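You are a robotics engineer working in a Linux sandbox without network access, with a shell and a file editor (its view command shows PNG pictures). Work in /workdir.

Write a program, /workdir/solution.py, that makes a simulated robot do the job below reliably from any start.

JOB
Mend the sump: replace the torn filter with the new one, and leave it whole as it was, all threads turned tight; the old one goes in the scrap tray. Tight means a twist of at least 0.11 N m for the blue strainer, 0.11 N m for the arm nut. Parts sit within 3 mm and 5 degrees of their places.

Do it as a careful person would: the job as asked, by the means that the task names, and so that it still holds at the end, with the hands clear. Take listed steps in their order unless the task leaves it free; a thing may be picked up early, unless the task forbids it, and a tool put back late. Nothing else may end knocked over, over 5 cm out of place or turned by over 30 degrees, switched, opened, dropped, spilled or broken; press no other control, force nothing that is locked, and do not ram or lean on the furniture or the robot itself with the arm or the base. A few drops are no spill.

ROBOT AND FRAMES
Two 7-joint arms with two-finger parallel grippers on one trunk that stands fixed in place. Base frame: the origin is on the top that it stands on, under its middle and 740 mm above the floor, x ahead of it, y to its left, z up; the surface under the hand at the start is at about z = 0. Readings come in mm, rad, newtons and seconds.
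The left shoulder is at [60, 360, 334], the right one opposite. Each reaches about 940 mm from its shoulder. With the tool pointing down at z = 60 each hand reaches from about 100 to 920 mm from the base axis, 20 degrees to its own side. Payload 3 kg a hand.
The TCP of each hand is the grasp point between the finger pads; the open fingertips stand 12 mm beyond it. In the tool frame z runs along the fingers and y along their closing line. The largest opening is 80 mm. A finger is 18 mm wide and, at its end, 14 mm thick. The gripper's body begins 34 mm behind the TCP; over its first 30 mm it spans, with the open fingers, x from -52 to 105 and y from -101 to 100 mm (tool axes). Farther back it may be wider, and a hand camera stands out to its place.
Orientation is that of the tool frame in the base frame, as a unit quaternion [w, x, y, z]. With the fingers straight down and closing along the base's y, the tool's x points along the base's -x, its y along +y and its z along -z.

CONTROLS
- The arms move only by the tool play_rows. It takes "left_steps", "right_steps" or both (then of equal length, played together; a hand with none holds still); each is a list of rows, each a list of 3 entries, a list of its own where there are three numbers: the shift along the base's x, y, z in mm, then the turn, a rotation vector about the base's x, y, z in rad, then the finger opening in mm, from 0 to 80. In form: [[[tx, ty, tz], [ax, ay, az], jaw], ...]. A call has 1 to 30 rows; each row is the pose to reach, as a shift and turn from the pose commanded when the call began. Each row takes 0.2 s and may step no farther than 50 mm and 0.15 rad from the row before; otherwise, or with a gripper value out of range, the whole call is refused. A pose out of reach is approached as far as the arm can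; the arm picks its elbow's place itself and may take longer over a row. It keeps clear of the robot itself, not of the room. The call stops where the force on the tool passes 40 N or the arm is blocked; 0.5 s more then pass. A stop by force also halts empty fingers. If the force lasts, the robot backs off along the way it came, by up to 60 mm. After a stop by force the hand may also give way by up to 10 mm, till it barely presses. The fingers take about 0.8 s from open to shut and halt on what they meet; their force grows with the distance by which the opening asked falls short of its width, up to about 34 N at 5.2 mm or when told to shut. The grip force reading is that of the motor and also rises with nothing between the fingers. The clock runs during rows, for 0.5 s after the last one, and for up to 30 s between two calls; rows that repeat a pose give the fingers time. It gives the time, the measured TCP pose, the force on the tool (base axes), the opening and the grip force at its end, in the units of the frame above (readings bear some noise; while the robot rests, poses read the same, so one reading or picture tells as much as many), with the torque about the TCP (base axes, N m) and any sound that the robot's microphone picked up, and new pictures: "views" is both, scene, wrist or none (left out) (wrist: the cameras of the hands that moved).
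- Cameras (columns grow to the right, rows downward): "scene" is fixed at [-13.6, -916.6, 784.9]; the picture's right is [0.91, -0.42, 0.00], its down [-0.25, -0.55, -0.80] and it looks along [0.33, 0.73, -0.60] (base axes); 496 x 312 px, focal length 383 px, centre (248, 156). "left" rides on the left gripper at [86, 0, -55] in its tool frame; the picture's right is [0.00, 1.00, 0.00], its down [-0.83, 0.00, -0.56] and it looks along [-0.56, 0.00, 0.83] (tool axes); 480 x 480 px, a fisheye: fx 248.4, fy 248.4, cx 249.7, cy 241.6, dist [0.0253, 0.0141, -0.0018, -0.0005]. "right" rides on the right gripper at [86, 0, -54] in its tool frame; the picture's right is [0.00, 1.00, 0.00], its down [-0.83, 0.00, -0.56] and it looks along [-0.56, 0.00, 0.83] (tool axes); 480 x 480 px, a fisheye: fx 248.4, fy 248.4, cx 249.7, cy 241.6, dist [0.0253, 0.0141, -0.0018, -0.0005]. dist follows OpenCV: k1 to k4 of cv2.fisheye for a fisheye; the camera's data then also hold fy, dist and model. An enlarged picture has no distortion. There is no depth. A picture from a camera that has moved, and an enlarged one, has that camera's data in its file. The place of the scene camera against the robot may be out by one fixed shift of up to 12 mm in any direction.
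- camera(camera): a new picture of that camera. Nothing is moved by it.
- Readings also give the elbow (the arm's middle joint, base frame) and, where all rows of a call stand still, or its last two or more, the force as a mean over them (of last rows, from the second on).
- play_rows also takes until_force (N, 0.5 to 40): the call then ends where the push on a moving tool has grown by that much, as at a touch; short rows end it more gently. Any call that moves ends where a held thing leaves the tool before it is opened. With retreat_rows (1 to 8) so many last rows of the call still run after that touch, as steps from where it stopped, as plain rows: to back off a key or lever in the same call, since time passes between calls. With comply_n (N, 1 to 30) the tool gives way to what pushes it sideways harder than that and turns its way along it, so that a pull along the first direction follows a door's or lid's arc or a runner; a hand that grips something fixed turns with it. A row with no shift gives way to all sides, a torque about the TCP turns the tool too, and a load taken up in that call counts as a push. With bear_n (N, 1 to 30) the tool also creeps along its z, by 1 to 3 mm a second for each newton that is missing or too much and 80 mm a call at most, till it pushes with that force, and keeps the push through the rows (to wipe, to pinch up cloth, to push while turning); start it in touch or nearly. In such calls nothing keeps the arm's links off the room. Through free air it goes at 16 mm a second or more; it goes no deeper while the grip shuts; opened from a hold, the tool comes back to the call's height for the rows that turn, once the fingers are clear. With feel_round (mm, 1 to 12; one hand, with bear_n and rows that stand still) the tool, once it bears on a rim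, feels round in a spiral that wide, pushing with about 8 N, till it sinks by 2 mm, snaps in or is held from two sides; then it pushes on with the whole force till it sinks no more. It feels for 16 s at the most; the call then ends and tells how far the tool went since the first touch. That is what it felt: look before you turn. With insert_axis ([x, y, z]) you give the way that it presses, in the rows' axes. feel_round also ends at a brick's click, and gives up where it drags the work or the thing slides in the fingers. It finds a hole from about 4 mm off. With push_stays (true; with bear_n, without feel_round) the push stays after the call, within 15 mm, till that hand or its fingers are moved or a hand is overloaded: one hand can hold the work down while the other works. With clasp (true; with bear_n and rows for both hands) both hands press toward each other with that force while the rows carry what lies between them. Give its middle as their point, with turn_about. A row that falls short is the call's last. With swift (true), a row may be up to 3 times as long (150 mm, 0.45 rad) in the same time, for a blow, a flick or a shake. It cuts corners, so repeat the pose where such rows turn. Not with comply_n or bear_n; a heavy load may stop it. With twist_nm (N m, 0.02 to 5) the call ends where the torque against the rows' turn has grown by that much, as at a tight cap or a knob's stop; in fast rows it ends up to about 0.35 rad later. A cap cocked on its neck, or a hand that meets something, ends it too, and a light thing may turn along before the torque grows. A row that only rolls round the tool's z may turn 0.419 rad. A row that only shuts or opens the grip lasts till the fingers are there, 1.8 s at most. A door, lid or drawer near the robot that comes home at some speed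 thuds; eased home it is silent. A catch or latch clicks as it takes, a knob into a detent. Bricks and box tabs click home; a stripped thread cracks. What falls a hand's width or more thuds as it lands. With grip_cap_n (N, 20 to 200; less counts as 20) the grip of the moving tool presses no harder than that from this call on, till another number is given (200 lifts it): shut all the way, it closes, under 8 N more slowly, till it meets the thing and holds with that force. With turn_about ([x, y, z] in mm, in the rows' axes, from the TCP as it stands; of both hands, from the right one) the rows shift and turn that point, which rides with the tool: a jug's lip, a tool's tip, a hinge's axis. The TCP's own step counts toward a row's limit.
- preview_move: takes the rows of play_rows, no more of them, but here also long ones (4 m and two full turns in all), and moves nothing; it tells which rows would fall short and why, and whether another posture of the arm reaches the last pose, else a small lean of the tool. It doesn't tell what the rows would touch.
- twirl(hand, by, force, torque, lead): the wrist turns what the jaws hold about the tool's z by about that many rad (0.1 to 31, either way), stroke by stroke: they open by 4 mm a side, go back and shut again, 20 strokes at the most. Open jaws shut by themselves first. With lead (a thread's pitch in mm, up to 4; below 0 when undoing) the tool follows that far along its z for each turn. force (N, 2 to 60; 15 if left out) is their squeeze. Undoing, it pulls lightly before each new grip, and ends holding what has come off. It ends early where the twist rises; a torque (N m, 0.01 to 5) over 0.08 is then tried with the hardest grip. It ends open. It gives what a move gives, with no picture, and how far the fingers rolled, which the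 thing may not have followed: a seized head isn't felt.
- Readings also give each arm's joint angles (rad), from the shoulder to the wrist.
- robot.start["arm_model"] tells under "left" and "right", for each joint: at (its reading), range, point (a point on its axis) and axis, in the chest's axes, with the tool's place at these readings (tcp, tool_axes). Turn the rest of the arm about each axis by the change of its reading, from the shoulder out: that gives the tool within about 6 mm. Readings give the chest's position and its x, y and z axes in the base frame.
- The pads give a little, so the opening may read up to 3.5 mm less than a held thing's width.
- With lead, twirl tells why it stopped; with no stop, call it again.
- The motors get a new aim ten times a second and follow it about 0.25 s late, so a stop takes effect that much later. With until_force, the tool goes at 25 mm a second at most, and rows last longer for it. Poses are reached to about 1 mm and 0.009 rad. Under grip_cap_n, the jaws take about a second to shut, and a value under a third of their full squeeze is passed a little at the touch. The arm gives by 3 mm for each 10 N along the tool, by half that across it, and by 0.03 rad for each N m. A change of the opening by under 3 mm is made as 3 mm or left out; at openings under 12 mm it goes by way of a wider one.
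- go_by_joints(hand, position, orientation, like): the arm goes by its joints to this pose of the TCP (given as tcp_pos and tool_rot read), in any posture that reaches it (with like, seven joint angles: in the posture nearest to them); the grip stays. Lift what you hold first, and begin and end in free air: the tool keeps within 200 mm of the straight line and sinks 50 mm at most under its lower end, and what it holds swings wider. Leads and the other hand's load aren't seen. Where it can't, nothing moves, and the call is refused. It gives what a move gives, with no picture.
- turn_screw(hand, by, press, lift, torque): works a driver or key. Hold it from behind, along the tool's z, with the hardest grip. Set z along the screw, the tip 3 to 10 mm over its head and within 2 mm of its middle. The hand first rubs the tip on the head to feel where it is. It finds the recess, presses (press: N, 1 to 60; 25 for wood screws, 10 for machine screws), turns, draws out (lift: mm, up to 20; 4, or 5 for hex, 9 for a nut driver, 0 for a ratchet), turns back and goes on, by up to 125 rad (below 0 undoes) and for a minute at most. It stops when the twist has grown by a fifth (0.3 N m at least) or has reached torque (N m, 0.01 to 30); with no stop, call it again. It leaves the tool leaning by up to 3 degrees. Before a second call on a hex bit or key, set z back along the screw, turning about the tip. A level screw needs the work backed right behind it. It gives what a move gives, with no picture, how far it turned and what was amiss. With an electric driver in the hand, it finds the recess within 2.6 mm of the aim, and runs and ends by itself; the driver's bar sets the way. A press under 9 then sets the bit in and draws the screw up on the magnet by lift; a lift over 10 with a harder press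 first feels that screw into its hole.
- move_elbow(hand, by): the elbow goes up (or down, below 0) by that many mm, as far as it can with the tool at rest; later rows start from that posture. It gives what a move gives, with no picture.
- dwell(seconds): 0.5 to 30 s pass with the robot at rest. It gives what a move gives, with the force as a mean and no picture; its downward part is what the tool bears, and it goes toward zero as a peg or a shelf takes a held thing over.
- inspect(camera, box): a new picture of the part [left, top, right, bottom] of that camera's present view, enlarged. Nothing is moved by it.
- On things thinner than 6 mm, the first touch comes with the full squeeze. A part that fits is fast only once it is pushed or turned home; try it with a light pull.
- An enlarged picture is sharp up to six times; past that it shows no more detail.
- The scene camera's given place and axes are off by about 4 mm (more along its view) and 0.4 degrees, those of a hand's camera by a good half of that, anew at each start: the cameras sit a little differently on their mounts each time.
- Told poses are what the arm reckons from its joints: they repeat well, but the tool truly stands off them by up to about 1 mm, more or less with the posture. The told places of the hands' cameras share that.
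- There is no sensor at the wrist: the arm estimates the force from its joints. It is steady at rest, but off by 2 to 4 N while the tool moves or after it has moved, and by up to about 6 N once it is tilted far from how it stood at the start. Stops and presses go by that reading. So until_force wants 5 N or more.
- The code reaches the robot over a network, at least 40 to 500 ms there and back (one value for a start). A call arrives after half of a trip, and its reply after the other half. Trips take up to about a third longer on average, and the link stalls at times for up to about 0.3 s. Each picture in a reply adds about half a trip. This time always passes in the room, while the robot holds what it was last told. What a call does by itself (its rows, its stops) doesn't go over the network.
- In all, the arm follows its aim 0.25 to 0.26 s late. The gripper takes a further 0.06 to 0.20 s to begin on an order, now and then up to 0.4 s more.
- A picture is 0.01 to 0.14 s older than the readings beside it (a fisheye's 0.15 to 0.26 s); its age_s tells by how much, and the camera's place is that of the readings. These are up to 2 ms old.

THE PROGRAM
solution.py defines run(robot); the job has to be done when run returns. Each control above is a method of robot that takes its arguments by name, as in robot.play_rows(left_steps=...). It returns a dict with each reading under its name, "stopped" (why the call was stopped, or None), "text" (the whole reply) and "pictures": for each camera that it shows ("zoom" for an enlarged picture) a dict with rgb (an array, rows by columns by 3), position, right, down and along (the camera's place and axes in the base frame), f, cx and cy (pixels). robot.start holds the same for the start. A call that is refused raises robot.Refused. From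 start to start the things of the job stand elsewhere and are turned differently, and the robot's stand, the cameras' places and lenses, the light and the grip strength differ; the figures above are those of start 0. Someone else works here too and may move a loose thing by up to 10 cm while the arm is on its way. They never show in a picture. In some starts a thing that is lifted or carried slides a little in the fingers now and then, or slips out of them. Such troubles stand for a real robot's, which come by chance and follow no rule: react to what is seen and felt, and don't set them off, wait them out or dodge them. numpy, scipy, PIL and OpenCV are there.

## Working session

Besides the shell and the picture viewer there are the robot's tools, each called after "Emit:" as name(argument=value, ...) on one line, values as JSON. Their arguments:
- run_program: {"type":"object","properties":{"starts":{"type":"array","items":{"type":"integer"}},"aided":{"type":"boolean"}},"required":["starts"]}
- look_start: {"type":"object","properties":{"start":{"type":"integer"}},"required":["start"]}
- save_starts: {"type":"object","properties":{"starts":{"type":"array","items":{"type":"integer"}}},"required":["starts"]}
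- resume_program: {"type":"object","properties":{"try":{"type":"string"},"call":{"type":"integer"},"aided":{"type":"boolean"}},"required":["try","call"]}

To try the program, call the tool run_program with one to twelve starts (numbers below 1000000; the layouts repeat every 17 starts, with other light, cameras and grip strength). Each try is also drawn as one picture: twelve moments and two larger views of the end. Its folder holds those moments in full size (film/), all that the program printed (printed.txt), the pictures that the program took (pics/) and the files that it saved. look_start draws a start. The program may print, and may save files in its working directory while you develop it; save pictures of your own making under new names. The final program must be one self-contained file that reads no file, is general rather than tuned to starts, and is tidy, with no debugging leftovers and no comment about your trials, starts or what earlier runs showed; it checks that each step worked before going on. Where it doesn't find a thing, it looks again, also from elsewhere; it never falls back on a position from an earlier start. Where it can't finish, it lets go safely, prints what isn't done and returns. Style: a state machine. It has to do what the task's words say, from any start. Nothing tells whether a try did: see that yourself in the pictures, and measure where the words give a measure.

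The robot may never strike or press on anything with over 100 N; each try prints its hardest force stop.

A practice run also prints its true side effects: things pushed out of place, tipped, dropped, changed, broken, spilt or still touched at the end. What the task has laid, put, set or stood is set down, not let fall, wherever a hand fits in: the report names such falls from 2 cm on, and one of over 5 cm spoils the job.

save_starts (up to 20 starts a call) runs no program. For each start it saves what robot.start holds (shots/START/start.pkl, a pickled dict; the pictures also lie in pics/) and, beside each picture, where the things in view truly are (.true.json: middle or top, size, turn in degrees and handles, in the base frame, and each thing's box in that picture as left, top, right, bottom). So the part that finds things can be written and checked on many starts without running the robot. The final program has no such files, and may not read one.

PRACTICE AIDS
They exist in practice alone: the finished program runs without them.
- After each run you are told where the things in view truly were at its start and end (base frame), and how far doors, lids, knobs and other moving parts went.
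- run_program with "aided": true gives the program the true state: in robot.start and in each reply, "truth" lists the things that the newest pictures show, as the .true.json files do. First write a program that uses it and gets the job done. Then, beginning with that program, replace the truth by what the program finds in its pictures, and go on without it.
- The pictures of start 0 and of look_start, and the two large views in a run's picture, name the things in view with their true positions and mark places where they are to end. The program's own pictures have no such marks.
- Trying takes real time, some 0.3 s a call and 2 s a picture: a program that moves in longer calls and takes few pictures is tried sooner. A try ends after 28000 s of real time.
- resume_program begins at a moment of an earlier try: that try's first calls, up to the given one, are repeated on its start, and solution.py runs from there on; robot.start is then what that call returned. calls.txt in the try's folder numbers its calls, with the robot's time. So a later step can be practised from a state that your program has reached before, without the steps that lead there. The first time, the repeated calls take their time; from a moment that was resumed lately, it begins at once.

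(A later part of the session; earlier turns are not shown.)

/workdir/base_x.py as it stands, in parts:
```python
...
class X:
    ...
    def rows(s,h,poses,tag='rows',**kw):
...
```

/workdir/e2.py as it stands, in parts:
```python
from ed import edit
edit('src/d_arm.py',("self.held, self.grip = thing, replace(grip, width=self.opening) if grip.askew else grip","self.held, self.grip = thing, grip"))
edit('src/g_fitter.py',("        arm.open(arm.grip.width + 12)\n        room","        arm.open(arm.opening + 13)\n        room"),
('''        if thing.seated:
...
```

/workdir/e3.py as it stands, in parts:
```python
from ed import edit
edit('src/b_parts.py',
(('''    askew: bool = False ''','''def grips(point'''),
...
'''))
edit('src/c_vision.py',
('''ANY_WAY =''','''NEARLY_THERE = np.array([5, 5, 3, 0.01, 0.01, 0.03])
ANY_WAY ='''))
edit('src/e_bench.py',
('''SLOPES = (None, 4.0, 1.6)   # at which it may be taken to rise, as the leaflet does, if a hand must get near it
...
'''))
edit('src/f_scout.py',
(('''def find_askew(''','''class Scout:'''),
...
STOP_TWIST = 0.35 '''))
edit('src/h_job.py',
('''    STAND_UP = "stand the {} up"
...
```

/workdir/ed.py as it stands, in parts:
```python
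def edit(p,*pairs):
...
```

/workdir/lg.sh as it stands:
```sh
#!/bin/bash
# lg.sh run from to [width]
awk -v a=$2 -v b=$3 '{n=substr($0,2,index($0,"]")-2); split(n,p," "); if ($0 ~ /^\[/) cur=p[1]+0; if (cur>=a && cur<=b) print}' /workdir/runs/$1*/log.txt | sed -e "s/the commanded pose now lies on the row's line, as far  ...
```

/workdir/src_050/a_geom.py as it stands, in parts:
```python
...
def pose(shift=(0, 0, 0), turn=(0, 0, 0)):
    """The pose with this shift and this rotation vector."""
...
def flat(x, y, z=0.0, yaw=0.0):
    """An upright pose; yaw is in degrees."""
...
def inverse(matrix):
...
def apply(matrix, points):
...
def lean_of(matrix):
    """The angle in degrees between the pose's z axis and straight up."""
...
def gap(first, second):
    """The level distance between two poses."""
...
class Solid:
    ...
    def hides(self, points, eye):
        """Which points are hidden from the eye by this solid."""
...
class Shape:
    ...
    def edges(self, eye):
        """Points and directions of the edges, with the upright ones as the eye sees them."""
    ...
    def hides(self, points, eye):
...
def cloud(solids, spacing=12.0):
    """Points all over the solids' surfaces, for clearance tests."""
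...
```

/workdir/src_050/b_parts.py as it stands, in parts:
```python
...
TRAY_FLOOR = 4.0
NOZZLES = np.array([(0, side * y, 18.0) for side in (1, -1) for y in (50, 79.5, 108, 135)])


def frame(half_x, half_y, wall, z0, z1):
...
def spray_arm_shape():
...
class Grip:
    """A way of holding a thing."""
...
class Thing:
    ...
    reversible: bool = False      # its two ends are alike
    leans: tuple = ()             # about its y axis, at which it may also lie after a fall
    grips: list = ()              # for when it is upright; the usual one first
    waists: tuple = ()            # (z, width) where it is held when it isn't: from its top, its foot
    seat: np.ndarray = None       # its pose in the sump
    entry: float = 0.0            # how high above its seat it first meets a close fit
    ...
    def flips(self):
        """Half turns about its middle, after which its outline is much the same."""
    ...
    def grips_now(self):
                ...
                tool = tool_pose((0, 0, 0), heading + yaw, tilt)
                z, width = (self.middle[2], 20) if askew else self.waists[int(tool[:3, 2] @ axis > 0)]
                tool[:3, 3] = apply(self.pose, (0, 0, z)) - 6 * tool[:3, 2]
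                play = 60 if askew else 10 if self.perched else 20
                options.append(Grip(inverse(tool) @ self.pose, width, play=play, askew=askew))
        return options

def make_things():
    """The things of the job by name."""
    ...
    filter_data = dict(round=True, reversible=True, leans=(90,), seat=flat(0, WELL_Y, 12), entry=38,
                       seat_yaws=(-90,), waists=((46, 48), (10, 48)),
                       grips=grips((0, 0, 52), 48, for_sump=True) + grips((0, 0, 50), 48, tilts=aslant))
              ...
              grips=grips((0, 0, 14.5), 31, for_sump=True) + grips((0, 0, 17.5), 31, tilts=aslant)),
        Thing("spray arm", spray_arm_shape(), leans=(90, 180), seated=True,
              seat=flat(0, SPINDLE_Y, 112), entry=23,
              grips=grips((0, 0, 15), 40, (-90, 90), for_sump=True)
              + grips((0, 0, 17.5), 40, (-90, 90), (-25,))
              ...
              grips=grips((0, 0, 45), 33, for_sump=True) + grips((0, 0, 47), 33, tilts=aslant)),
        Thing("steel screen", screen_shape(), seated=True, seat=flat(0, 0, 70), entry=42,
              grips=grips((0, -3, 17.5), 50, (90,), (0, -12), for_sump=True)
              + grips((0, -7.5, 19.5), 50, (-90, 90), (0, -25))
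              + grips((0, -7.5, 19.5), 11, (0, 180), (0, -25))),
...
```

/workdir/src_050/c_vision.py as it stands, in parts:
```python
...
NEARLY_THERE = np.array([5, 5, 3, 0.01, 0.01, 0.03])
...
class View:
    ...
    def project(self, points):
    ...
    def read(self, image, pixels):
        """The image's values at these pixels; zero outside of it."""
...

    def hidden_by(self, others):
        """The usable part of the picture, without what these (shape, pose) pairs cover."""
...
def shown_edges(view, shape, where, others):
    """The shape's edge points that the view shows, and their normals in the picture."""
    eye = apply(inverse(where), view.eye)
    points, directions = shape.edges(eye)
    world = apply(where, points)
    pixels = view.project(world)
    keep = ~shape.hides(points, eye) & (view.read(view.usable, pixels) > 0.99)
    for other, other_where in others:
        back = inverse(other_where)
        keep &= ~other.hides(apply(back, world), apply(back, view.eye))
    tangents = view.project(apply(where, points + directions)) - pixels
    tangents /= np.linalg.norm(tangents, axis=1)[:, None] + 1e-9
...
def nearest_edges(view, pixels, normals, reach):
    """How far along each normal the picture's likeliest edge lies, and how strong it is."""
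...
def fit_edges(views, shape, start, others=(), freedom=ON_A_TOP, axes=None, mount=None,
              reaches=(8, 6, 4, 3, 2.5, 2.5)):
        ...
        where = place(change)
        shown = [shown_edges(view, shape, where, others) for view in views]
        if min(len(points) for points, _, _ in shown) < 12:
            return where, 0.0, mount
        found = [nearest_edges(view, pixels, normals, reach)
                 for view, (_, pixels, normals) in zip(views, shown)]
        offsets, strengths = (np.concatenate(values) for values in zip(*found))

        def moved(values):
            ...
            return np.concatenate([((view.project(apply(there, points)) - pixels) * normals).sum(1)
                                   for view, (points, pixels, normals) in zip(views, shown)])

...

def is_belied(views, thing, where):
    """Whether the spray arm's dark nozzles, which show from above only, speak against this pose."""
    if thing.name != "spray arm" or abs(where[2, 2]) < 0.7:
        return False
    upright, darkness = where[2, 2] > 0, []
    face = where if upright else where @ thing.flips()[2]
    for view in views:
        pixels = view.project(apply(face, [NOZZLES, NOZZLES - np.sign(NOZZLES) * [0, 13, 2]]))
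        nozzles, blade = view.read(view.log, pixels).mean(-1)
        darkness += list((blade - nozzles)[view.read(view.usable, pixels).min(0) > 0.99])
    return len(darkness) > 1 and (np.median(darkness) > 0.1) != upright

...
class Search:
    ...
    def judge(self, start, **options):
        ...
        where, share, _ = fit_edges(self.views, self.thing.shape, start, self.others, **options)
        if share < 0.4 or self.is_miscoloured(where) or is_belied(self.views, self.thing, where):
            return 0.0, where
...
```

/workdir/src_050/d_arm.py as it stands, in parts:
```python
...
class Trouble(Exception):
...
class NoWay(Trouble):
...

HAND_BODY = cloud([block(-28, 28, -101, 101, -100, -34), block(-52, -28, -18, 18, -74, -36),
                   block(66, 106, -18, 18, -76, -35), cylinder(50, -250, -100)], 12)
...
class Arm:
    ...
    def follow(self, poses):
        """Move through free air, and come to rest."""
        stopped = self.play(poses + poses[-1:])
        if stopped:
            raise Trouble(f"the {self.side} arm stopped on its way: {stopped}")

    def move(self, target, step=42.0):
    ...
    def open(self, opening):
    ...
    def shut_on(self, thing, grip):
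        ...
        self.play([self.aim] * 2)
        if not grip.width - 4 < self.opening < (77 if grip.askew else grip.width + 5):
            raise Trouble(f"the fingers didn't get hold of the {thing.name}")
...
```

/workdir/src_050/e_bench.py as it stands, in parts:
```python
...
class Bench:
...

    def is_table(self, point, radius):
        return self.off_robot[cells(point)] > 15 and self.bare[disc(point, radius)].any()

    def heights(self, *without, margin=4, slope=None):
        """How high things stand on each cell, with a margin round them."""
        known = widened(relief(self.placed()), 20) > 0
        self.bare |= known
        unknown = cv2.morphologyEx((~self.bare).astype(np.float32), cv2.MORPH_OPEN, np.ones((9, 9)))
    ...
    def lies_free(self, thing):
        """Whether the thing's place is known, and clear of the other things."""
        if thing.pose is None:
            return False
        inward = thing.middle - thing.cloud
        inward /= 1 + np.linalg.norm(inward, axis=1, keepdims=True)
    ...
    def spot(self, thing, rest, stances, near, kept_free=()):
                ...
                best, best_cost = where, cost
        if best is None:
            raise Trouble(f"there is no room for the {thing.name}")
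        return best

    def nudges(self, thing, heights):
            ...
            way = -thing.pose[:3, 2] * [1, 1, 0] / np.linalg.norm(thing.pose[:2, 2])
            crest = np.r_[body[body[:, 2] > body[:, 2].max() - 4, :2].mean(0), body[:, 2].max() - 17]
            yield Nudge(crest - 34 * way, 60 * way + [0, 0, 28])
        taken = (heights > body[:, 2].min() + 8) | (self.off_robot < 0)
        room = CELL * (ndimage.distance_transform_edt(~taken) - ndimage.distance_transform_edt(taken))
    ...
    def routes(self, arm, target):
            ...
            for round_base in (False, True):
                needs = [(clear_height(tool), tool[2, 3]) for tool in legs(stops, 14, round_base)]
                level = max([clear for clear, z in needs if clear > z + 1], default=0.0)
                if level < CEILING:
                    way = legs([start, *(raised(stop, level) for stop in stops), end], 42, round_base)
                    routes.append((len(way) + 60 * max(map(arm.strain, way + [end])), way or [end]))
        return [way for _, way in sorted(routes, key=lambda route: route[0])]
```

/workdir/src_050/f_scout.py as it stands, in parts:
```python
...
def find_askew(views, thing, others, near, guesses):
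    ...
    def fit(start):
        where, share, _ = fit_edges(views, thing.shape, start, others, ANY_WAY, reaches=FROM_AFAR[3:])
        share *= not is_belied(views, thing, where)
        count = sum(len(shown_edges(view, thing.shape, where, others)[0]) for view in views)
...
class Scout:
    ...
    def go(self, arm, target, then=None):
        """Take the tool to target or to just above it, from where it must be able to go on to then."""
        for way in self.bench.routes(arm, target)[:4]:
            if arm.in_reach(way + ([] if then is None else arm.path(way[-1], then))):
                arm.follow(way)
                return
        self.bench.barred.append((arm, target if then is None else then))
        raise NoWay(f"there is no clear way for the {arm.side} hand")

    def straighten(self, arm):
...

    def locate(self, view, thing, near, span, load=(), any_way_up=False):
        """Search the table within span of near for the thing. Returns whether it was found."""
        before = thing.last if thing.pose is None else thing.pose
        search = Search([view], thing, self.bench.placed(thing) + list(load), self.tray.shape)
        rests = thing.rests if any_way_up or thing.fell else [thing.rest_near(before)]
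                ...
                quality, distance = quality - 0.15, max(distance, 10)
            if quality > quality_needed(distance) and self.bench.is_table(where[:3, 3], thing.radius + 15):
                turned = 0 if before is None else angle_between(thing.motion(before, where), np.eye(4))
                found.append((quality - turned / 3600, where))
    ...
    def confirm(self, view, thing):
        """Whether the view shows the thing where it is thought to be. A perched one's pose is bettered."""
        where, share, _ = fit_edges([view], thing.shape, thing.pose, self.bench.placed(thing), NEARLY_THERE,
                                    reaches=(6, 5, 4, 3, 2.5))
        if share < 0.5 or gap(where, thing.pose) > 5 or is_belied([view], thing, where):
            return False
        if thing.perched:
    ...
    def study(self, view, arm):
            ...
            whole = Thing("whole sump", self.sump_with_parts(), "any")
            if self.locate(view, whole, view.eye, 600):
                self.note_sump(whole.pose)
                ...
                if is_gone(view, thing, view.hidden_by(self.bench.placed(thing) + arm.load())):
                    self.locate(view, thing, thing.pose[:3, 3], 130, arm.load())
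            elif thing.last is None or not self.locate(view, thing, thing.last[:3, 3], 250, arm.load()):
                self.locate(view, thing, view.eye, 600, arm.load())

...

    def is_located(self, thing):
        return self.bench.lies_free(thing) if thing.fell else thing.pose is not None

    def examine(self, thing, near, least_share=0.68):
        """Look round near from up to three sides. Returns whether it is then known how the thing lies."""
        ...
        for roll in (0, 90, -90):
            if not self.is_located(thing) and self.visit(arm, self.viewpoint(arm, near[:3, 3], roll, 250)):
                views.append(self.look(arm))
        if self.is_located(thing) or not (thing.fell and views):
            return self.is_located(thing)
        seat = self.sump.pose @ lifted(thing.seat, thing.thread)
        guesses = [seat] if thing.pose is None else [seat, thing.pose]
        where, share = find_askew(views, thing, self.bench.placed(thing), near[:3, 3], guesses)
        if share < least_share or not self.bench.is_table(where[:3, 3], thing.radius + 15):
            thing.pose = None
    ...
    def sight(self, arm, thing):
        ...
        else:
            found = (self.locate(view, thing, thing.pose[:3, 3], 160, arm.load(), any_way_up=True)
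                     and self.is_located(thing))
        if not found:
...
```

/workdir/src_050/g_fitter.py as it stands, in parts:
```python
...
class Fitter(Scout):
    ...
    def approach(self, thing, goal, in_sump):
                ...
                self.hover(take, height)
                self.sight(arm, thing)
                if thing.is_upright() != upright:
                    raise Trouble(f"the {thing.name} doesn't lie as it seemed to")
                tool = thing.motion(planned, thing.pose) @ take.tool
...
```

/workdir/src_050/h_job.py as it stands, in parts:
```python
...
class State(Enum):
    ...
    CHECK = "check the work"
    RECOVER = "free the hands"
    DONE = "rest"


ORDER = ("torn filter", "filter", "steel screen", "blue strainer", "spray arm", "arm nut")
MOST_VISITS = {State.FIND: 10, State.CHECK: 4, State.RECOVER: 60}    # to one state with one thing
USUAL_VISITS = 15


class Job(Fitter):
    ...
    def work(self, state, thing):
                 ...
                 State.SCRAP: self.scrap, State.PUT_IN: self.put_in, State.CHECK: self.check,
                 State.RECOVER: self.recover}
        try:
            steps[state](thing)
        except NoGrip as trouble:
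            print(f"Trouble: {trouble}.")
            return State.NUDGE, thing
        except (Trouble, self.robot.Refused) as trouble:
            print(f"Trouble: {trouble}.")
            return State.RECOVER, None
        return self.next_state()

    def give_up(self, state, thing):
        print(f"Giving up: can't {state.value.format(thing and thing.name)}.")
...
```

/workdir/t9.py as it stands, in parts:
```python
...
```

View /workdir/t.png

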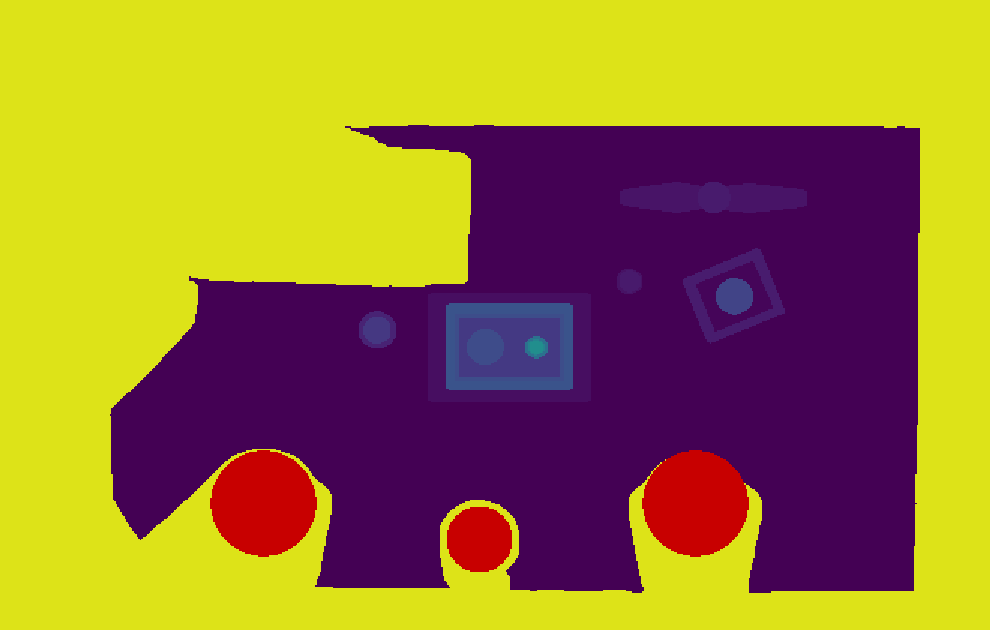

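```bash
cd /workdir && for s in 109 100 108; do echo == $s; grep -E "INJECT|examine \[(torn )?filter|STATE NUDGE" runs/050_start$s/log.txt | cut -c1-220 | sed 's/, ([^)]*)\]//' | head -24; done; n=$(grep "STATE NUDGE" runs/050_start109/log.txt | sed -n 2p | sed 's/^\[ *\([0-9]*\).*/\1/'); ./lg.sh 050_start109 $n $((n+10)) 200 | sed 's/ J \[[^]]*\]//'; python3 t9.py 050_start109:$((n-3)) 050_start109:$n 050_start109:$((n+5))
```

```text
== 109
[309  623.7] INJECTED DROP filter (370.8 -122.0 91.1 y-91.3 l0.1)
[321  650.1]   examine [filter:(387.8 -160.5 42.4 y161.3 l47.2) -> True 25.7s TRUE [367.0, -160.0, 61.0] y-159.0 t133 [20.0, 102.0]
[321  650.1] STATE NUDGE filter
[339  714.0]   examine [filter:(388.9 -159.6 43.9 y-171.2 l49.4) -> True 23.9s TRUE [367.0, -159.0, 61.0] y-158.0 t130 [20.0, 102.0]
[339  714.0] STATE NUDGE filter
[357  777.6]   examine [filter:(390.8 -158.9 45.5 y-178.1 l52.6) -> True 24.6s TRUE [368.0, -159.0, 61.0] y-155.0 t128 [21.0, 102.0]
[357  777.6] STATE NUDGE filter
[375  840.8]   examine [filter:(389.2 -158.8 44.1 y178.4 l49.5) -> True 24.6s TRUE [368.0, -159.0, 62.0] y153.0 t130 [20.0, 103.0]
[375  840.8] STATE NUDGE filter
[393  904.2]   examine [filter:(388.6 -159.1 43.7 y-171.6 l47.9) -> True 23.8s TRUE [368.0, -159.0, 62.0] y-138.0 t132 [18.0, 105.0]
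[393  904.2] STATE NUDGE filter
[411  967.3]   examine [filter:(391.0 -159.0 45.7 y169.2 l53.3) -> True 22.7s TRUE [368.0, -159.0, 62.0] y-121.0 t127 [17.0, 106.0]
[411  967.3] STATE NUDGE filter
[429 1029.2]   examine [filter:(389.8 -160.4 44.4 y177.6 l50.1) -> True 24.4s TRUE [368.0, -160.0, 62.0] y-103.0 t130 [20.0, 103.0]
[429 1029.2] STATE NUDGE filter
[447 1092.5]   examine [filter:(389.4 -160.2 44.3 y-173.4 l50.2) -> True 24.0s TRUE [368.0, -160.0, 61.0] y-99.0 t130 [21.0, 102.0]
[447 1092.5] STATE NUDGE filter
[465 1155.6]   examine [filter:(390.8 -160.1 45.4 y175.8 l52.5) -> True 23.3s TRUE [368.0, -160.0, 62.0] y-98.0 t128 [21.0, 102.0]
[465 1155.6] STATE NUDGE filter
[483 1217.9]   examine [filter:(391.4 -159.8 46.0 y7.4 l53.1) -> True 21.8s TRUE [368.0, -160.0, 62.0] y-95.0 t127 [23.0, 101.0]
[483 1217.9] STATE NUDGE filter
== 100
[136  223.4] INJECTED DROP arm nut (427.5 -196.8 251.5 y93.6 l0.1)
[249  484.2] INJECTED DROP steel screen (405.3 -97.4 300.6 y-1.0 l0.2)
[260  503.1] STATE NUDGE steel screen
[335  710.8] STATE NUDGE steel screen
[350  756.2] STATE NUDGE steel screen
[424  961.5] STATE NUDGE steel screen
[511 1171.3]   examine [torn filter:(362.8 180.8 0.0 y58.3 l0.0) -> True 0.5s TRUE [364.0, 182.0, 29.0] y-89.0 t0 [0.0, 57.0]
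[577 1277.6] INJECTED DROP filter (371.0 -1.3 213.7 y-87.4 l0.2)
[588 1295.0]   examine [filter:(351.8 8.8 70.4 y-45.5 l88.2) -> True 23.6s TRUE [372.0, -12.0, 72.0] y-136.0 t88 [47.0, 97.0]
[588 1295.0] STATE NUDGE filter
[606 1357.7]   examine [filter:(349.7 10.8 71.8 y-44.7 l89.2) -> True 22.4s TRUE [369.0, -9.0, 72.0] y-135.0 t91 [47.0, 97.0]
[606 1357.7] STATE NUDGE filter
[624 1417.3]   examine [filter:(387.2 -26.6 70.4 y136.3 l87.8) -> True 22.4s TRUE [366.0, -7.0, 72.0] y-134.0 t94 [45.0, 99.0]
[624 1417.3] STATE NUDGE filter
[642 1472.9]   examine [filter:(389.1 -27.1 70.7 y136.9 l87.7) -> True 21.3s TRUE [369.0, -9.0, 72.0] y-133.0 t91 [45.0, 99.0]
[642 1472.9] STATE NUDGE filter
[660 1529.4]   examine [filter:(358.4 4.5 63.2 y-49.4 l78.7) -> True 21.0s TRUE [376.0, -16.0, 69.0] y-138.0 t78 [37.0, 100.0]
[834 1840.8] STATE NUDGE arm nut
== 108
[132  235.5] INJECTED DROP arm nut (358.5 -129.3 165.7 y-34.8 l0.3)
[165  326.9] STATE NUDGE arm nut
[187  379.0] STATE NUDGE arm nut
[205  436.3] STATE NUDGE arm nut
[223  492.8] STATE NUDGE arm nut
[281  652.3] STATE NUDGE arm nut
[455 1049.6] INJECTED DROP filter (303.7 -74.4 163.3 y-100.1 l0.1)
[466 1071.8]   examine [filter:(300.3 -9.8 43.1 y27.8 l51.3) -> True 25.5s TRUE [323.0, -11.0, 61.0] y160.0 t130 [21.0, 102.0]
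[466 1071.8] STATE NUDGE filter
[484 1134.8]   examine [filter:(299.5 -8.4 44.6 y28.8 l52.8) -> True 24.1s TRUE [322.0, -9.0, 61.0] y157.0 t129 [21.0, 102.0]
[484 1134.8] STATE NUDGE filter
[502 1195.8]   examine [filter:(299.9 -9.2 44.0 y10.0 l52.2) -> True 21.5s TRUE [322.0, -10.0, 62.0] y-153.0 t129 [20.0, 103.0]
[502 1195.8] STATE NUDGE filter
[520 1255.7]   examine [filter:(299.0 -10.7 44.9 y-18.4 l53.9) -> True 23.3s TRUE [322.0, -12.0, 62.0] y-155.0 t128 [21.0, 102.0]
[587 1411.7] INJECTED DROP filter (382.7 -48.6 91.4 y-91.0 l0.2)
[599 1437.2]   examine [filter:(334.1 -47.7 73.7 y-159.0 l88.7) -> True 21.9s TRUE [308.0, -59.0, 74.0] y-68.0 t90 [40.0, 107.0]
[631 1525.8]   examine [filter:(631.0 -44.0 24.1 y128.9 l90.0) -> True 1.0s TRUE [615.0, -23.0, 24.0] y-141.0 t90 [-3.0, 51.0]
[339 714.0] photo examine<find<work
[339 714.0] locate [.,filter:None,[ 417.9 -160.3 56.1],250,[]] -> False 0.3s TRUE [367.0,-159.0,61.0] y-158.0 t130 [20.0,102.0]
[339 714.0] locate [.,filter:None,[ 502.1 -175. 304.4],600,[]] -> False 1.0s TRUE [367.0,-159.0,61.0] y-158.0 t130 [20.0,102.0]
[339 714.0] examine [filter:(388.9 -159.6 43.9 y-171.2 l49.4),(417.9 -160.3 56.1 y161.5 l47.2)] -> True 23.9s TRUE [367.0,-159.0,61.0] y-158.0 t130 [20.0,102.0]
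[339 714.0] STATE SET_RIGHT filter
[339 714.0] PRINT Trouble: no hand can get at the filter.
[339 714.0] STATE NUDGE filter
[341 740.7] play l 14 (327.5 -159.3 154.6 y-105.0 l0.2) F [-0.32,0.42,1.79] Tz -0.06 o 80.0 
[342 741.8] play l 1 {uf: 7.0} (327.4 -159.3 154.6 y-105.1 l0.2) F [-0.7,0.27,2.04] Tz -0.07 o 80.0 
[343 741.8] photo sight<nudge<work
[343 741.8] confirm [.,filter:(389.4 -159.3 43.5 y-171.0 l49.5)] -> True 0.0s TRUE [367.0,-159.0,61.0] y-158.0 t130 [20.0,102.0]
[343 741.8] sight [left,filter:(389.4 -159.3 43.5 y-171.0 l49.5)] -> None 0.1s TRUE [367.0,-159.0,61.0] y-158.0 t130 [20.0,102.0]
[344 744.4] play l 1 (327.5 -159.3 154.5 y-105.1 l0.2) F [-0.71,0.33,2.0] Tz -0.07 o 0.0 
[345 750.2] play l 24 {uf: 6} (327.7 -160.1 94.5 y-105.0 l0.2) F [-1.2,0.3,1.8] Tz 0.04 o 0.0 
[346 754.5] play l 17 {uf: 20} (388.0 -159.9 122.1 y-105.0 l0.2) F [-1.9,1.3,0.0] Tz -0.01 o 0.0 
[347 758.0] play l 13 {uf: 12} (386.9 -160.0 162.8 y-105.0 l0.1) F [-1.4,0.1,0.0] Tz -0.07 o 0.0 
[348 759.9] play l 1 (386.8 -159.9 162.5 y-105.0 l0.2) F [-1.43,0.1,-0.07] Tz -0.07 o 80.0 
[348 759.9] STATE FIND filter
```

View /workdir/t.png

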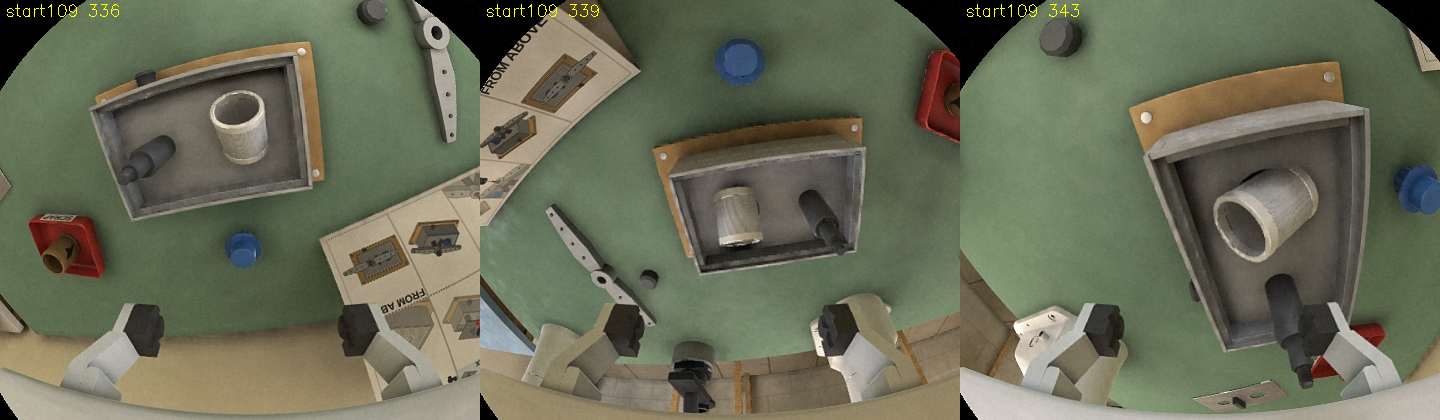

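```bash
cd /workdir && cat ed.py && diff -r src src_050 && echo same && cat > e1.py <<'E'
from ed import edit
edit('src/b_parts.py',
('''NOZZLES = np.array([(0, side * y, 18.0) for side in (1, -1) for y in (50, 79.5, 108, 135)])
''','''NOZZLES = np.array([(0, side * y, 18.0) for side in (1, -1) for y in (50, 79.5, 108, 135)])
FIN_TOP = np.array([(x, -7.5, 20.0) for x in (-15, -5, 5, 15)])
'''),
('''    leans: tuple = ()             # about its y axis, at which it may also lie after a fall
''','''    marks: tuple = ()             # dark points on its upper side, and a light one for each
    leans: tuple = ()             # about its y axis, at which it may also lie after a fall
'''),
('''    waists: tuple = ()            # (z, width) where it is held when it isn't: from its top, its foot
''','''    waists: tuple = ()            # (z, width) where it is held when it isn't: from its top, foot, side
'''),
('''                z, width = (self.middle[2], 20) if askew else self.waists[int(tool[:3, 2] @ axis > 0)]
                tool[:3, 3] = apply(self.pose, (0, 0, z)) - 6 * tool[:3, 2]
                play = 60 if askew else 10 if self.perched else 20
                options.append(Grip(inverse(tool) @ self.pose, width, play=play, askew=askew))
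''','''                waists = [self.waists[int(tool[:3, 2] @ axis > 0)], *self.waists[2:] * self.perched]
                play = 60 if askew else 10 if self.perched else 20
                for z, width in [(self.middle[2], 20)] if askew else waists:
                    tool[:3, 3] = apply(self.pose, (0, 0, z)) - 6 * tool[:3, 2]
                    options.append(Grip(inverse(tool) @ self.pose, width, play=play, askew=askew))
'''),
('waists=((46, 48), (10, 48)),','waists=((46, 48), (10, 48), (28, 48)),'),
('''        Thing("spray arm", spray_arm_shape(), leans=(90, 180), seated=True,
''','''        Thing("spray arm", spray_arm_shape(), leans=(90, 180), seated=True,
              marks=(NOZZLES, NOZZLES - np.sign(NOZZLES) * [0, 13, 2]),
'''),
('''seated=True, seat=flat(0, 0, 70), entry=42,
''','''seated=True, seat=flat(0, 0, 70), entry=42,
              marks=(FIN_TOP, [(x, y, 2) for x in (-50, 50) for y in (-60, 60)]),
'''))
edit('src/c_vision.py',
('''        shown = [shown_edges(view, shape, where, others) for view in views]
        if min(len(points) for points, _, _ in shown) < 12:
            return where, 0.0, mount
        found = [nearest_edges(view, pixels, normals, reach)
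                 for view, (_, pixels, normals) in zip(views, shown)]
''','''        shown = [(view, *shown_edges(view, shape, where, others)) for view in views]
        shown = [entry for entry in shown if len(entry[1]) >= 12]
        if not shown:
            return where, 0.0, mount
        found = [nearest_edges(view, pixels, normals, reach) for view, _, pixels, normals in shown]
'''),
('''for view, (points, pixels, normals) in zip(views, shown)])''','''for view, points, pixels, normals in shown])'''),
('''    """Whether the spray arm's dark nozzles, which show from above only, speak against this pose."""
    if thing.name != "spray arm" or abs(where[2, 2]) < 0.7:
        return False
''','''    """Whether the thing's dark marks, which show from above only, speak against this pose."""
    if not thing.leans and where[2, 2] < 0.2:
        return True
    if not thing.marks or abs(where[2, 2]) < 0.7:
        return False
'''),
('''        pixels = view.project(apply(face, [NOZZLES, NOZZLES - np.sign(NOZZLES) * [0, 13, 2]]))
        nozzles, blade = view.read(view.log, pixels).mean(-1)
        darkness += list((blade - nozzles)[view.read(view.usable, pixels).min(0) > 0.99])
''','''        pixels = view.project(apply(face, thing.marks))
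        dark, light = view.read(view.log, pixels).mean(-1)
        darkness += list((light - dark)[view.read(view.usable, pixels).min(0) > 0.99])
'''))
edit('src/d_arm.py',
('''HAND_BODY = cloud(''','''class Bump(Trouble):
    """An arm has run into something on a way that seemed clear."""


HAND_BODY = cloud('''),
('''        stopped = self.play(poses + poses[-1:])
        if stopped:
            raise Trouble(f"the {self.side} arm stopped on its way: {stopped}")
''','''        stopped = self.play(poses + poses[-1:])
        if stopped:
            raise (Bump if "force" in stopped else Trouble)(f"the {self.side} arm {stopped}")
'''),
('grip.width - 4 < self.opening','grip.width - 6 < self.opening'))
edit('src/e_bench.py',
('''    def is_table(self, point, radius):
        return self.off_robot[cells(point)] > 15 and self.bare[disc(point, radius)].any()
''','''    def may_lie_at(self, thing, where):
        """Whether that is on the table; a thing that fell must be mostly on what was seen to be free."""
        if self.off_robot[cells(where[:3, 3])] < 15:
            return False
        if thing.fell:
            return self.bare[cells(apply(where, thing.cloud))].mean() > 0.6
        return self.bare[disc(where[:3, 3], thing.radius + 15)].any()
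'''),
('''        known = widened(relief(self.placed()), 20) > 0
''','''        doubtful = [thing for thing in self.things.values() if thing.fell]
        known = widened(relief(self.placed(*doubtful)), 20) > 0
'''),
('''        if best is None:
            raise Trouble(f"there is no room for the {thing.name}")
        return best
''','''        if best is None and not kept_free:
            raise Trouble(f"there is no room for the {thing.name}")
        return self.spot(thing, rest, stances, near) if best is None else best
'''),
('''            crest = np.r_[body[body[:, 2] > body[:, 2].max() - 4, :2].mean(0), body[:, 2].max() - 17]
            yield Nudge(crest - 34 * way, 60 * way + [0, 0, 28])
''','''            top = body[:, 2].max()
            crest = np.r_[body[body[:, 2] > top - 4, :2].mean(0), top - 17]
            back = max(((crest - body[body[:, 2] > top - 19]) @ way).max() + 18, 34)
            yield Nudge(crest - back * way, 50 * way if thing.round else 60 * way + [0, 0, 28])
'''),
('''                needs = [(clear_height(tool), tool[2, 3]) for tool in legs(stops, 14, round_base)]
                level = max([clear for clear, z in needs if clear > z + 1], default=0.0)
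                if level < CEILING:
                    way = legs([start, *(raised(stop, level) for stop in stops), end], 42, round_base)
                    routes.append((len(way) + 60 * max(map(arm.strain, way + [end])), way or [end]))
''','''                level, corners = 0.0, []
                for pair in zip(stops, stops[1:]):
                    needs = [(clear_height(tool), tool[2, 3]) for tool in legs(pair, 14, round_base)]
                    level = max([level] + [clear for clear, z in needs if clear > z + 1])
                    corners += [raised(stop, min(level, CEILING)) for stop in pair]
                if level < CEILING:
                    way = legs([start, *corners, end], 42, round_base)
                    routes.append((len(way) + 60 * max(map(arm.strain, way + [end])), way or [end]))
'''))
edit('src/f_scout.py',
('''        for way in self.bench.routes(arm, target)[:4]:
            if arm.in_reach(way + ([] if then is None else arm.path(way[-1], then))):
                arm.follow(way)
                return
        self.bench.barred.append((arm, target if then is None else then))
        raise NoWay(f"there is no clear way for the {arm.side} hand")
''','''        try:
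            for way in self.bench.routes(arm, target):
                if arm.in_reach(way + ([] if then is None else arm.path(way[-1], then))):
                    arm.follow(way)
                    return
            raise NoWay(f"there is no clear way for the {arm.side} hand")
        except (NoWay, Bump):
            self.bench.barred.append((arm, target if then is None else then))
            raise
'''),
('def locate(self, view, thing,','def locate(self, views, thing,'),
('Search([view], thing, self.bench','Search(views, thing, self.bench'),
('and self.bench.is_table(where[:3, 3], thing.radius + 15):\n                turned','and self.bench.may_lie_at(thing, where):\n                turned'),
('self.locate(view, whole,','self.locate([view], whole,'),
('                    self.locate(view, thing, thing.pose[:3, 3], 130','                    self.locate([view], thing, thing.pose[:3, 3], 130'),
('self.locate(view, thing, thing.last','self.locate([view], thing, thing.last'),
('self.locate(view, thing, view.eye','self.locate([view], thing, view.eye'),
('self.locate(view, thing, thing.pose[:3, 3], 160','self.locate([view], thing, thing.pose[:3, 3], 160'),
('''    def is_located(self, thing):
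        return self.bench.lies_free(thing) if thing.fell else thing.pose is not None

''',''),
('''            if not self.is_located(thing) and self.visit(arm, self.viewpoint(arm, near[:3, 3], roll, 250)):
                views.append(self.look(arm))
        if self.is_located(thing) or not (thing.fell and views):
            return self.is_located(thing)
''','''            unsure = thing.fell or thing.pose is None
            if unsure and self.visit(arm, self.viewpoint(arm, near[:3, 3], roll, 250)):
                views.append(self.look(arm))
        if not (thing.fell and views):
            return thing.pose is not None
        if self.locate(views, thing, near[:3, 3], 200) and self.bench.lies_free(thing):
            thing.fell = False
            return True
'''),
('not self.bench.is_table(where[:3, 3], thing.radius + 15):','not self.bench.may_lie_at(thing, where):'),
('''                     and self.is_located(thing))''','''                     and (not thing.fell or self.bench.lies_free(thing)))'''))
edit('src/e_bench.py',
('''        """Whether the thing's place is known, and clear of the other things."""
        if thing.pose is None:
            return False
''','''        """Whether the thing is clear of the other things."""
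'''))
edit('src/g_fitter.py',
('''        self.sight(arm, thing)
        if gap(thing.pose, planned) < 8:
''','''        self.look(arm)
        if gap(thing.pose, planned) < 8:
'''))
edit('src/h_job.py',
('''    RECOVER = "free the hands"
''','''    RECOVER = "free the hands"
    BACK_OFF = "keep clear of what stands about"
'''),
('''MOST_VISITS = {State.FIND: 10, State.CHECK: 4, State.RECOVER: 60}    # to one state with one thing
USUAL_VISITS = 15
''','''USUAL_VISITS = 15           # to one state with one thing
MOST_VISITS = {State.FIND: 12, State.CHECK: 4, State.RECOVER: 60, State.BACK_OFF: 3}
'''),
('''State.RECOVER: self.recover}''','''State.RECOVER: self.recover, State.BACK_OFF: self.recover}'''),
('''        except NoGrip as trouble:
            print(f"Trouble: {trouble}.")
            return State.NUDGE, thing
        except (Trouble, self.robot.Refused) as trouble:
            print(f"Trouble: {trouble}.")
            return State.RECOVER, None
''','''        except (Trouble, self.robot.Refused) as trouble:
            print(f"Trouble: {trouble}.")
            if isinstance(trouble, NoGrip):
                return State.NUDGE, thing
            return State.BACK_OFF if isinstance(trouble, Bump) else State.RECOVER, None
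'''))
E
python3 e1.py && grep -n "is_table\|is_located" src/*; ./build.sh && python3 -u smoke.py | tail -5; grep -h "stopped in row\|blocked" runs/0[345]*/log.txt | grep -o "stopped[^']*" | sed 's/[0-9]\+/N/g' | sort | uniq -c | sort -rn | head
```

```text
def edit(p,*pairs):
    s=open(p).read()
    for a,b in pairs:
        if isinstance(a,tuple):
            i=s.index(a[0]); j=s.index(a[1],i) if a[1] else len(s); s=s[:i]+b+s[j:]
        else:
            assert a in s,(p,a); s=s.replace(a,b)
    open(p,'w').write(s)
same
2228 solution.py
smoke ok
   1920 stopped in row N (left hand): the force on the tool changed by as much as was asked; the commanded pose now lies on the row
    784 stopped in row N (right hand): the force on the tool changed by as much as was asked; the commanded pose now lies on the row
    122 stopped in row N (left hand): the torque grew by the amount asked; the commanded pose is now the measured one
     48 stopped in row N (right hand): the torque grew by the amount asked; the commanded pose is now the measured one
     18 stopped in row N (right hand): the held thing left the tool; the commanded pose is now the measured one
     11 stopped in row N (right hand): the force on the tool passed its limit at N N (the readings are from after the stop); the commanded pose is now the measured one
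     11 stopped in row N (left hand): the held thing left the tool; the commanded pose is now the measured one
      8 stopped on its way: stopped in row N (right hand): the force on the tool passed its limit at N N (the readings are from after the stop); the commanded pose is now the measured one.
      7 stopped in row N (left hand): the force on the tool passed its limit at N N (the readings are from after the stop); the commanded pose is now the measured one
      1 stopped on its way: stopped in row N (right hand): the arm was blocked (arm near the robot
```

```bash
cd /workdir && cat > e1.py <<'E'
from ed import edit
edit('src/c_vision.py',
('''    def hidden_by(self, others):''','''    def shows(self, points, others):
        """Which of the points are in the picture, with none of these (shape, pose) pairs before them."""
        shown = self.read(self.usable, self.project(points)) > 0.99
        for shape, where in others:
            back = inverse(where)
            shown &= ~shape.hides(apply(back, points), apply(back, self.eye))
        return shown

    def hidden_by(self, others):'''),
('''    eye = apply(inverse(where), view.eye)
    points, directions = shape.edges(eye)
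    world = apply(where, points)
    pixels = view.project(world)
    keep = ~shape.hides(points, eye) & (view.read(view.usable, pixels) > 0.99)
    for other, other_where in others:
        back = inverse(other_where)
        keep &= ~other.hides(apply(back, world), apply(back, view.eye))
''','''    points, directions = shape.edges(apply(inverse(where), view.eye))
    world = apply(where, points)
    pixels, keep = view.project(world), view.shows(world, [(shape, where), *others])
'''),
('def is_belied(views, thing, where):','def is_belied(views, thing, where, others):'),
('''    face = where if upright else where @ thing.flips()[2]
    for view in views:
        pixels = view.project(apply(face, thing.marks))
        dark, light = view.read(view.log, pixels).mean(-1)
        darkness += list((light - dark)[view.read(view.usable, pixels).min(0) > 0.99])
''','''    marks = apply(where if upright else where @ thing.flips()[2], thing.marks)
    for view in views:
        dark, light = view.read(view.log, view.project(marks)).mean(-1)
        darkness += list((light - dark)[view.shows(marks[0], others) & view.shows(marks[1], others)])
'''),
('is_belied(self.views, self.thing, where):','is_belied(self.views, self.thing, where, self.others):'))
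edit('src/f_scout.py',
('not is_belied(views, thing, where)','not is_belied(views, thing, where, others)'),
('''        where, share, _ = fit_edges([view], thing.shape, thing.pose, self.bench.placed(thing), NEARLY_THERE,
                                    reaches=(6, 5, 4, 3, 2.5))
        if share < 0.5 or gap(where, thing.pose) > 5 or is_belied([view], thing, where):
''','''        others, reaches = self.bench.placed(thing), (6, 5, 4, 3, 2.5)
        where, share, _ = fit_edges([view], thing.shape, thing.pose, others, NEARLY_THERE, reaches=reaches)
        if share < 0.5 or gap(where, thing.pose) > 5 or is_belied([view], thing, where, others):
'''))
E
python3 e1.py; cat > ev_fin.py <<'E'
from t5 import *
T=make_things(); th=T['steel screen']; rows=[]
for f in sorted(glob.glob('runs/038*/v*.pkl')+glob.glob('runs/050*/v*.pkl')+glob.glob('runs/041*/v*.pkl')):
    d=pickle.load(open(f,'rb')); w=d['poses']['steel screen']; t=d['truth'].get('steel screen')
    if w is None or t is None or d['held'] or d['who'] not in('sight','put_in','check','examine','measure_sump'): continue
    if np.linalg.norm(apply(w,th.middle)-t['centre'])>5 or abs(lean_of(w)-(t.get('tilt') or 0))>8 or lean_of(w)>45: continue
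    if np.linalg.norm(d['tool'][:2,3]-w[:2,3])>120: continue
    v,_=view_of(f); others=[(T[k].shape,p) for k,p in d['poses'].items() if p is not None and k!=th.name]
    m=apply(w,th.marks); dark,light=v.read(v.log,v.project(m)).mean(-1); k=(light-dark)[v.shows(m[0],others)&v.shows(m[1],others)]
    if len(k)>1: rows.append((round(float(np.median(k)),2),f[5:],d['who'],len(k)))
rows.sort(); print(len(rows)); print(*rows[:14],sep='\n'); print(np.percentile([r[0] for r in rows],[5,25,50,75]))
E
time python3 ev_fin.py
```

```text
384
(-0.03, '041_start92/v422.pkl', 'sight', 2)
(0.07, '041_start92/v419.pkl', 'sight', 2)
(0.08, '050_start101/v636.pkl', 'sight', 3)
(0.14, '038_start80/v361.pkl', 'sight', 4)
(0.17, '050_start101/v566.pkl', 'sight', 3)
(0.17, '050_start108/v173.pkl', 'sight', 3)
(0.17, '050_start108/v209.pkl', 'sight', 3)
(0.17, '050_start110/v419.pkl', 'sight', 4)
(0.18, '041_start92/v323.pkl', 'sight', 4)
(0.18, '050_start108/v191.pkl', 'sight', 3)
(0.19, '041_start87/v382.pkl', 'sight', 4)
(0.19, '041_start92/v466.pkl', 'sight', 4)
(0.19, '050_start108/v227.pkl', 'sight', 3)
(0.19, '050_start108/v275.pkl', 'examine', 2)
[0.2215 0.36   0.46   0.57  ]
real	0m14.214s
user	0m8.443s
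sys	0m1.551s
```

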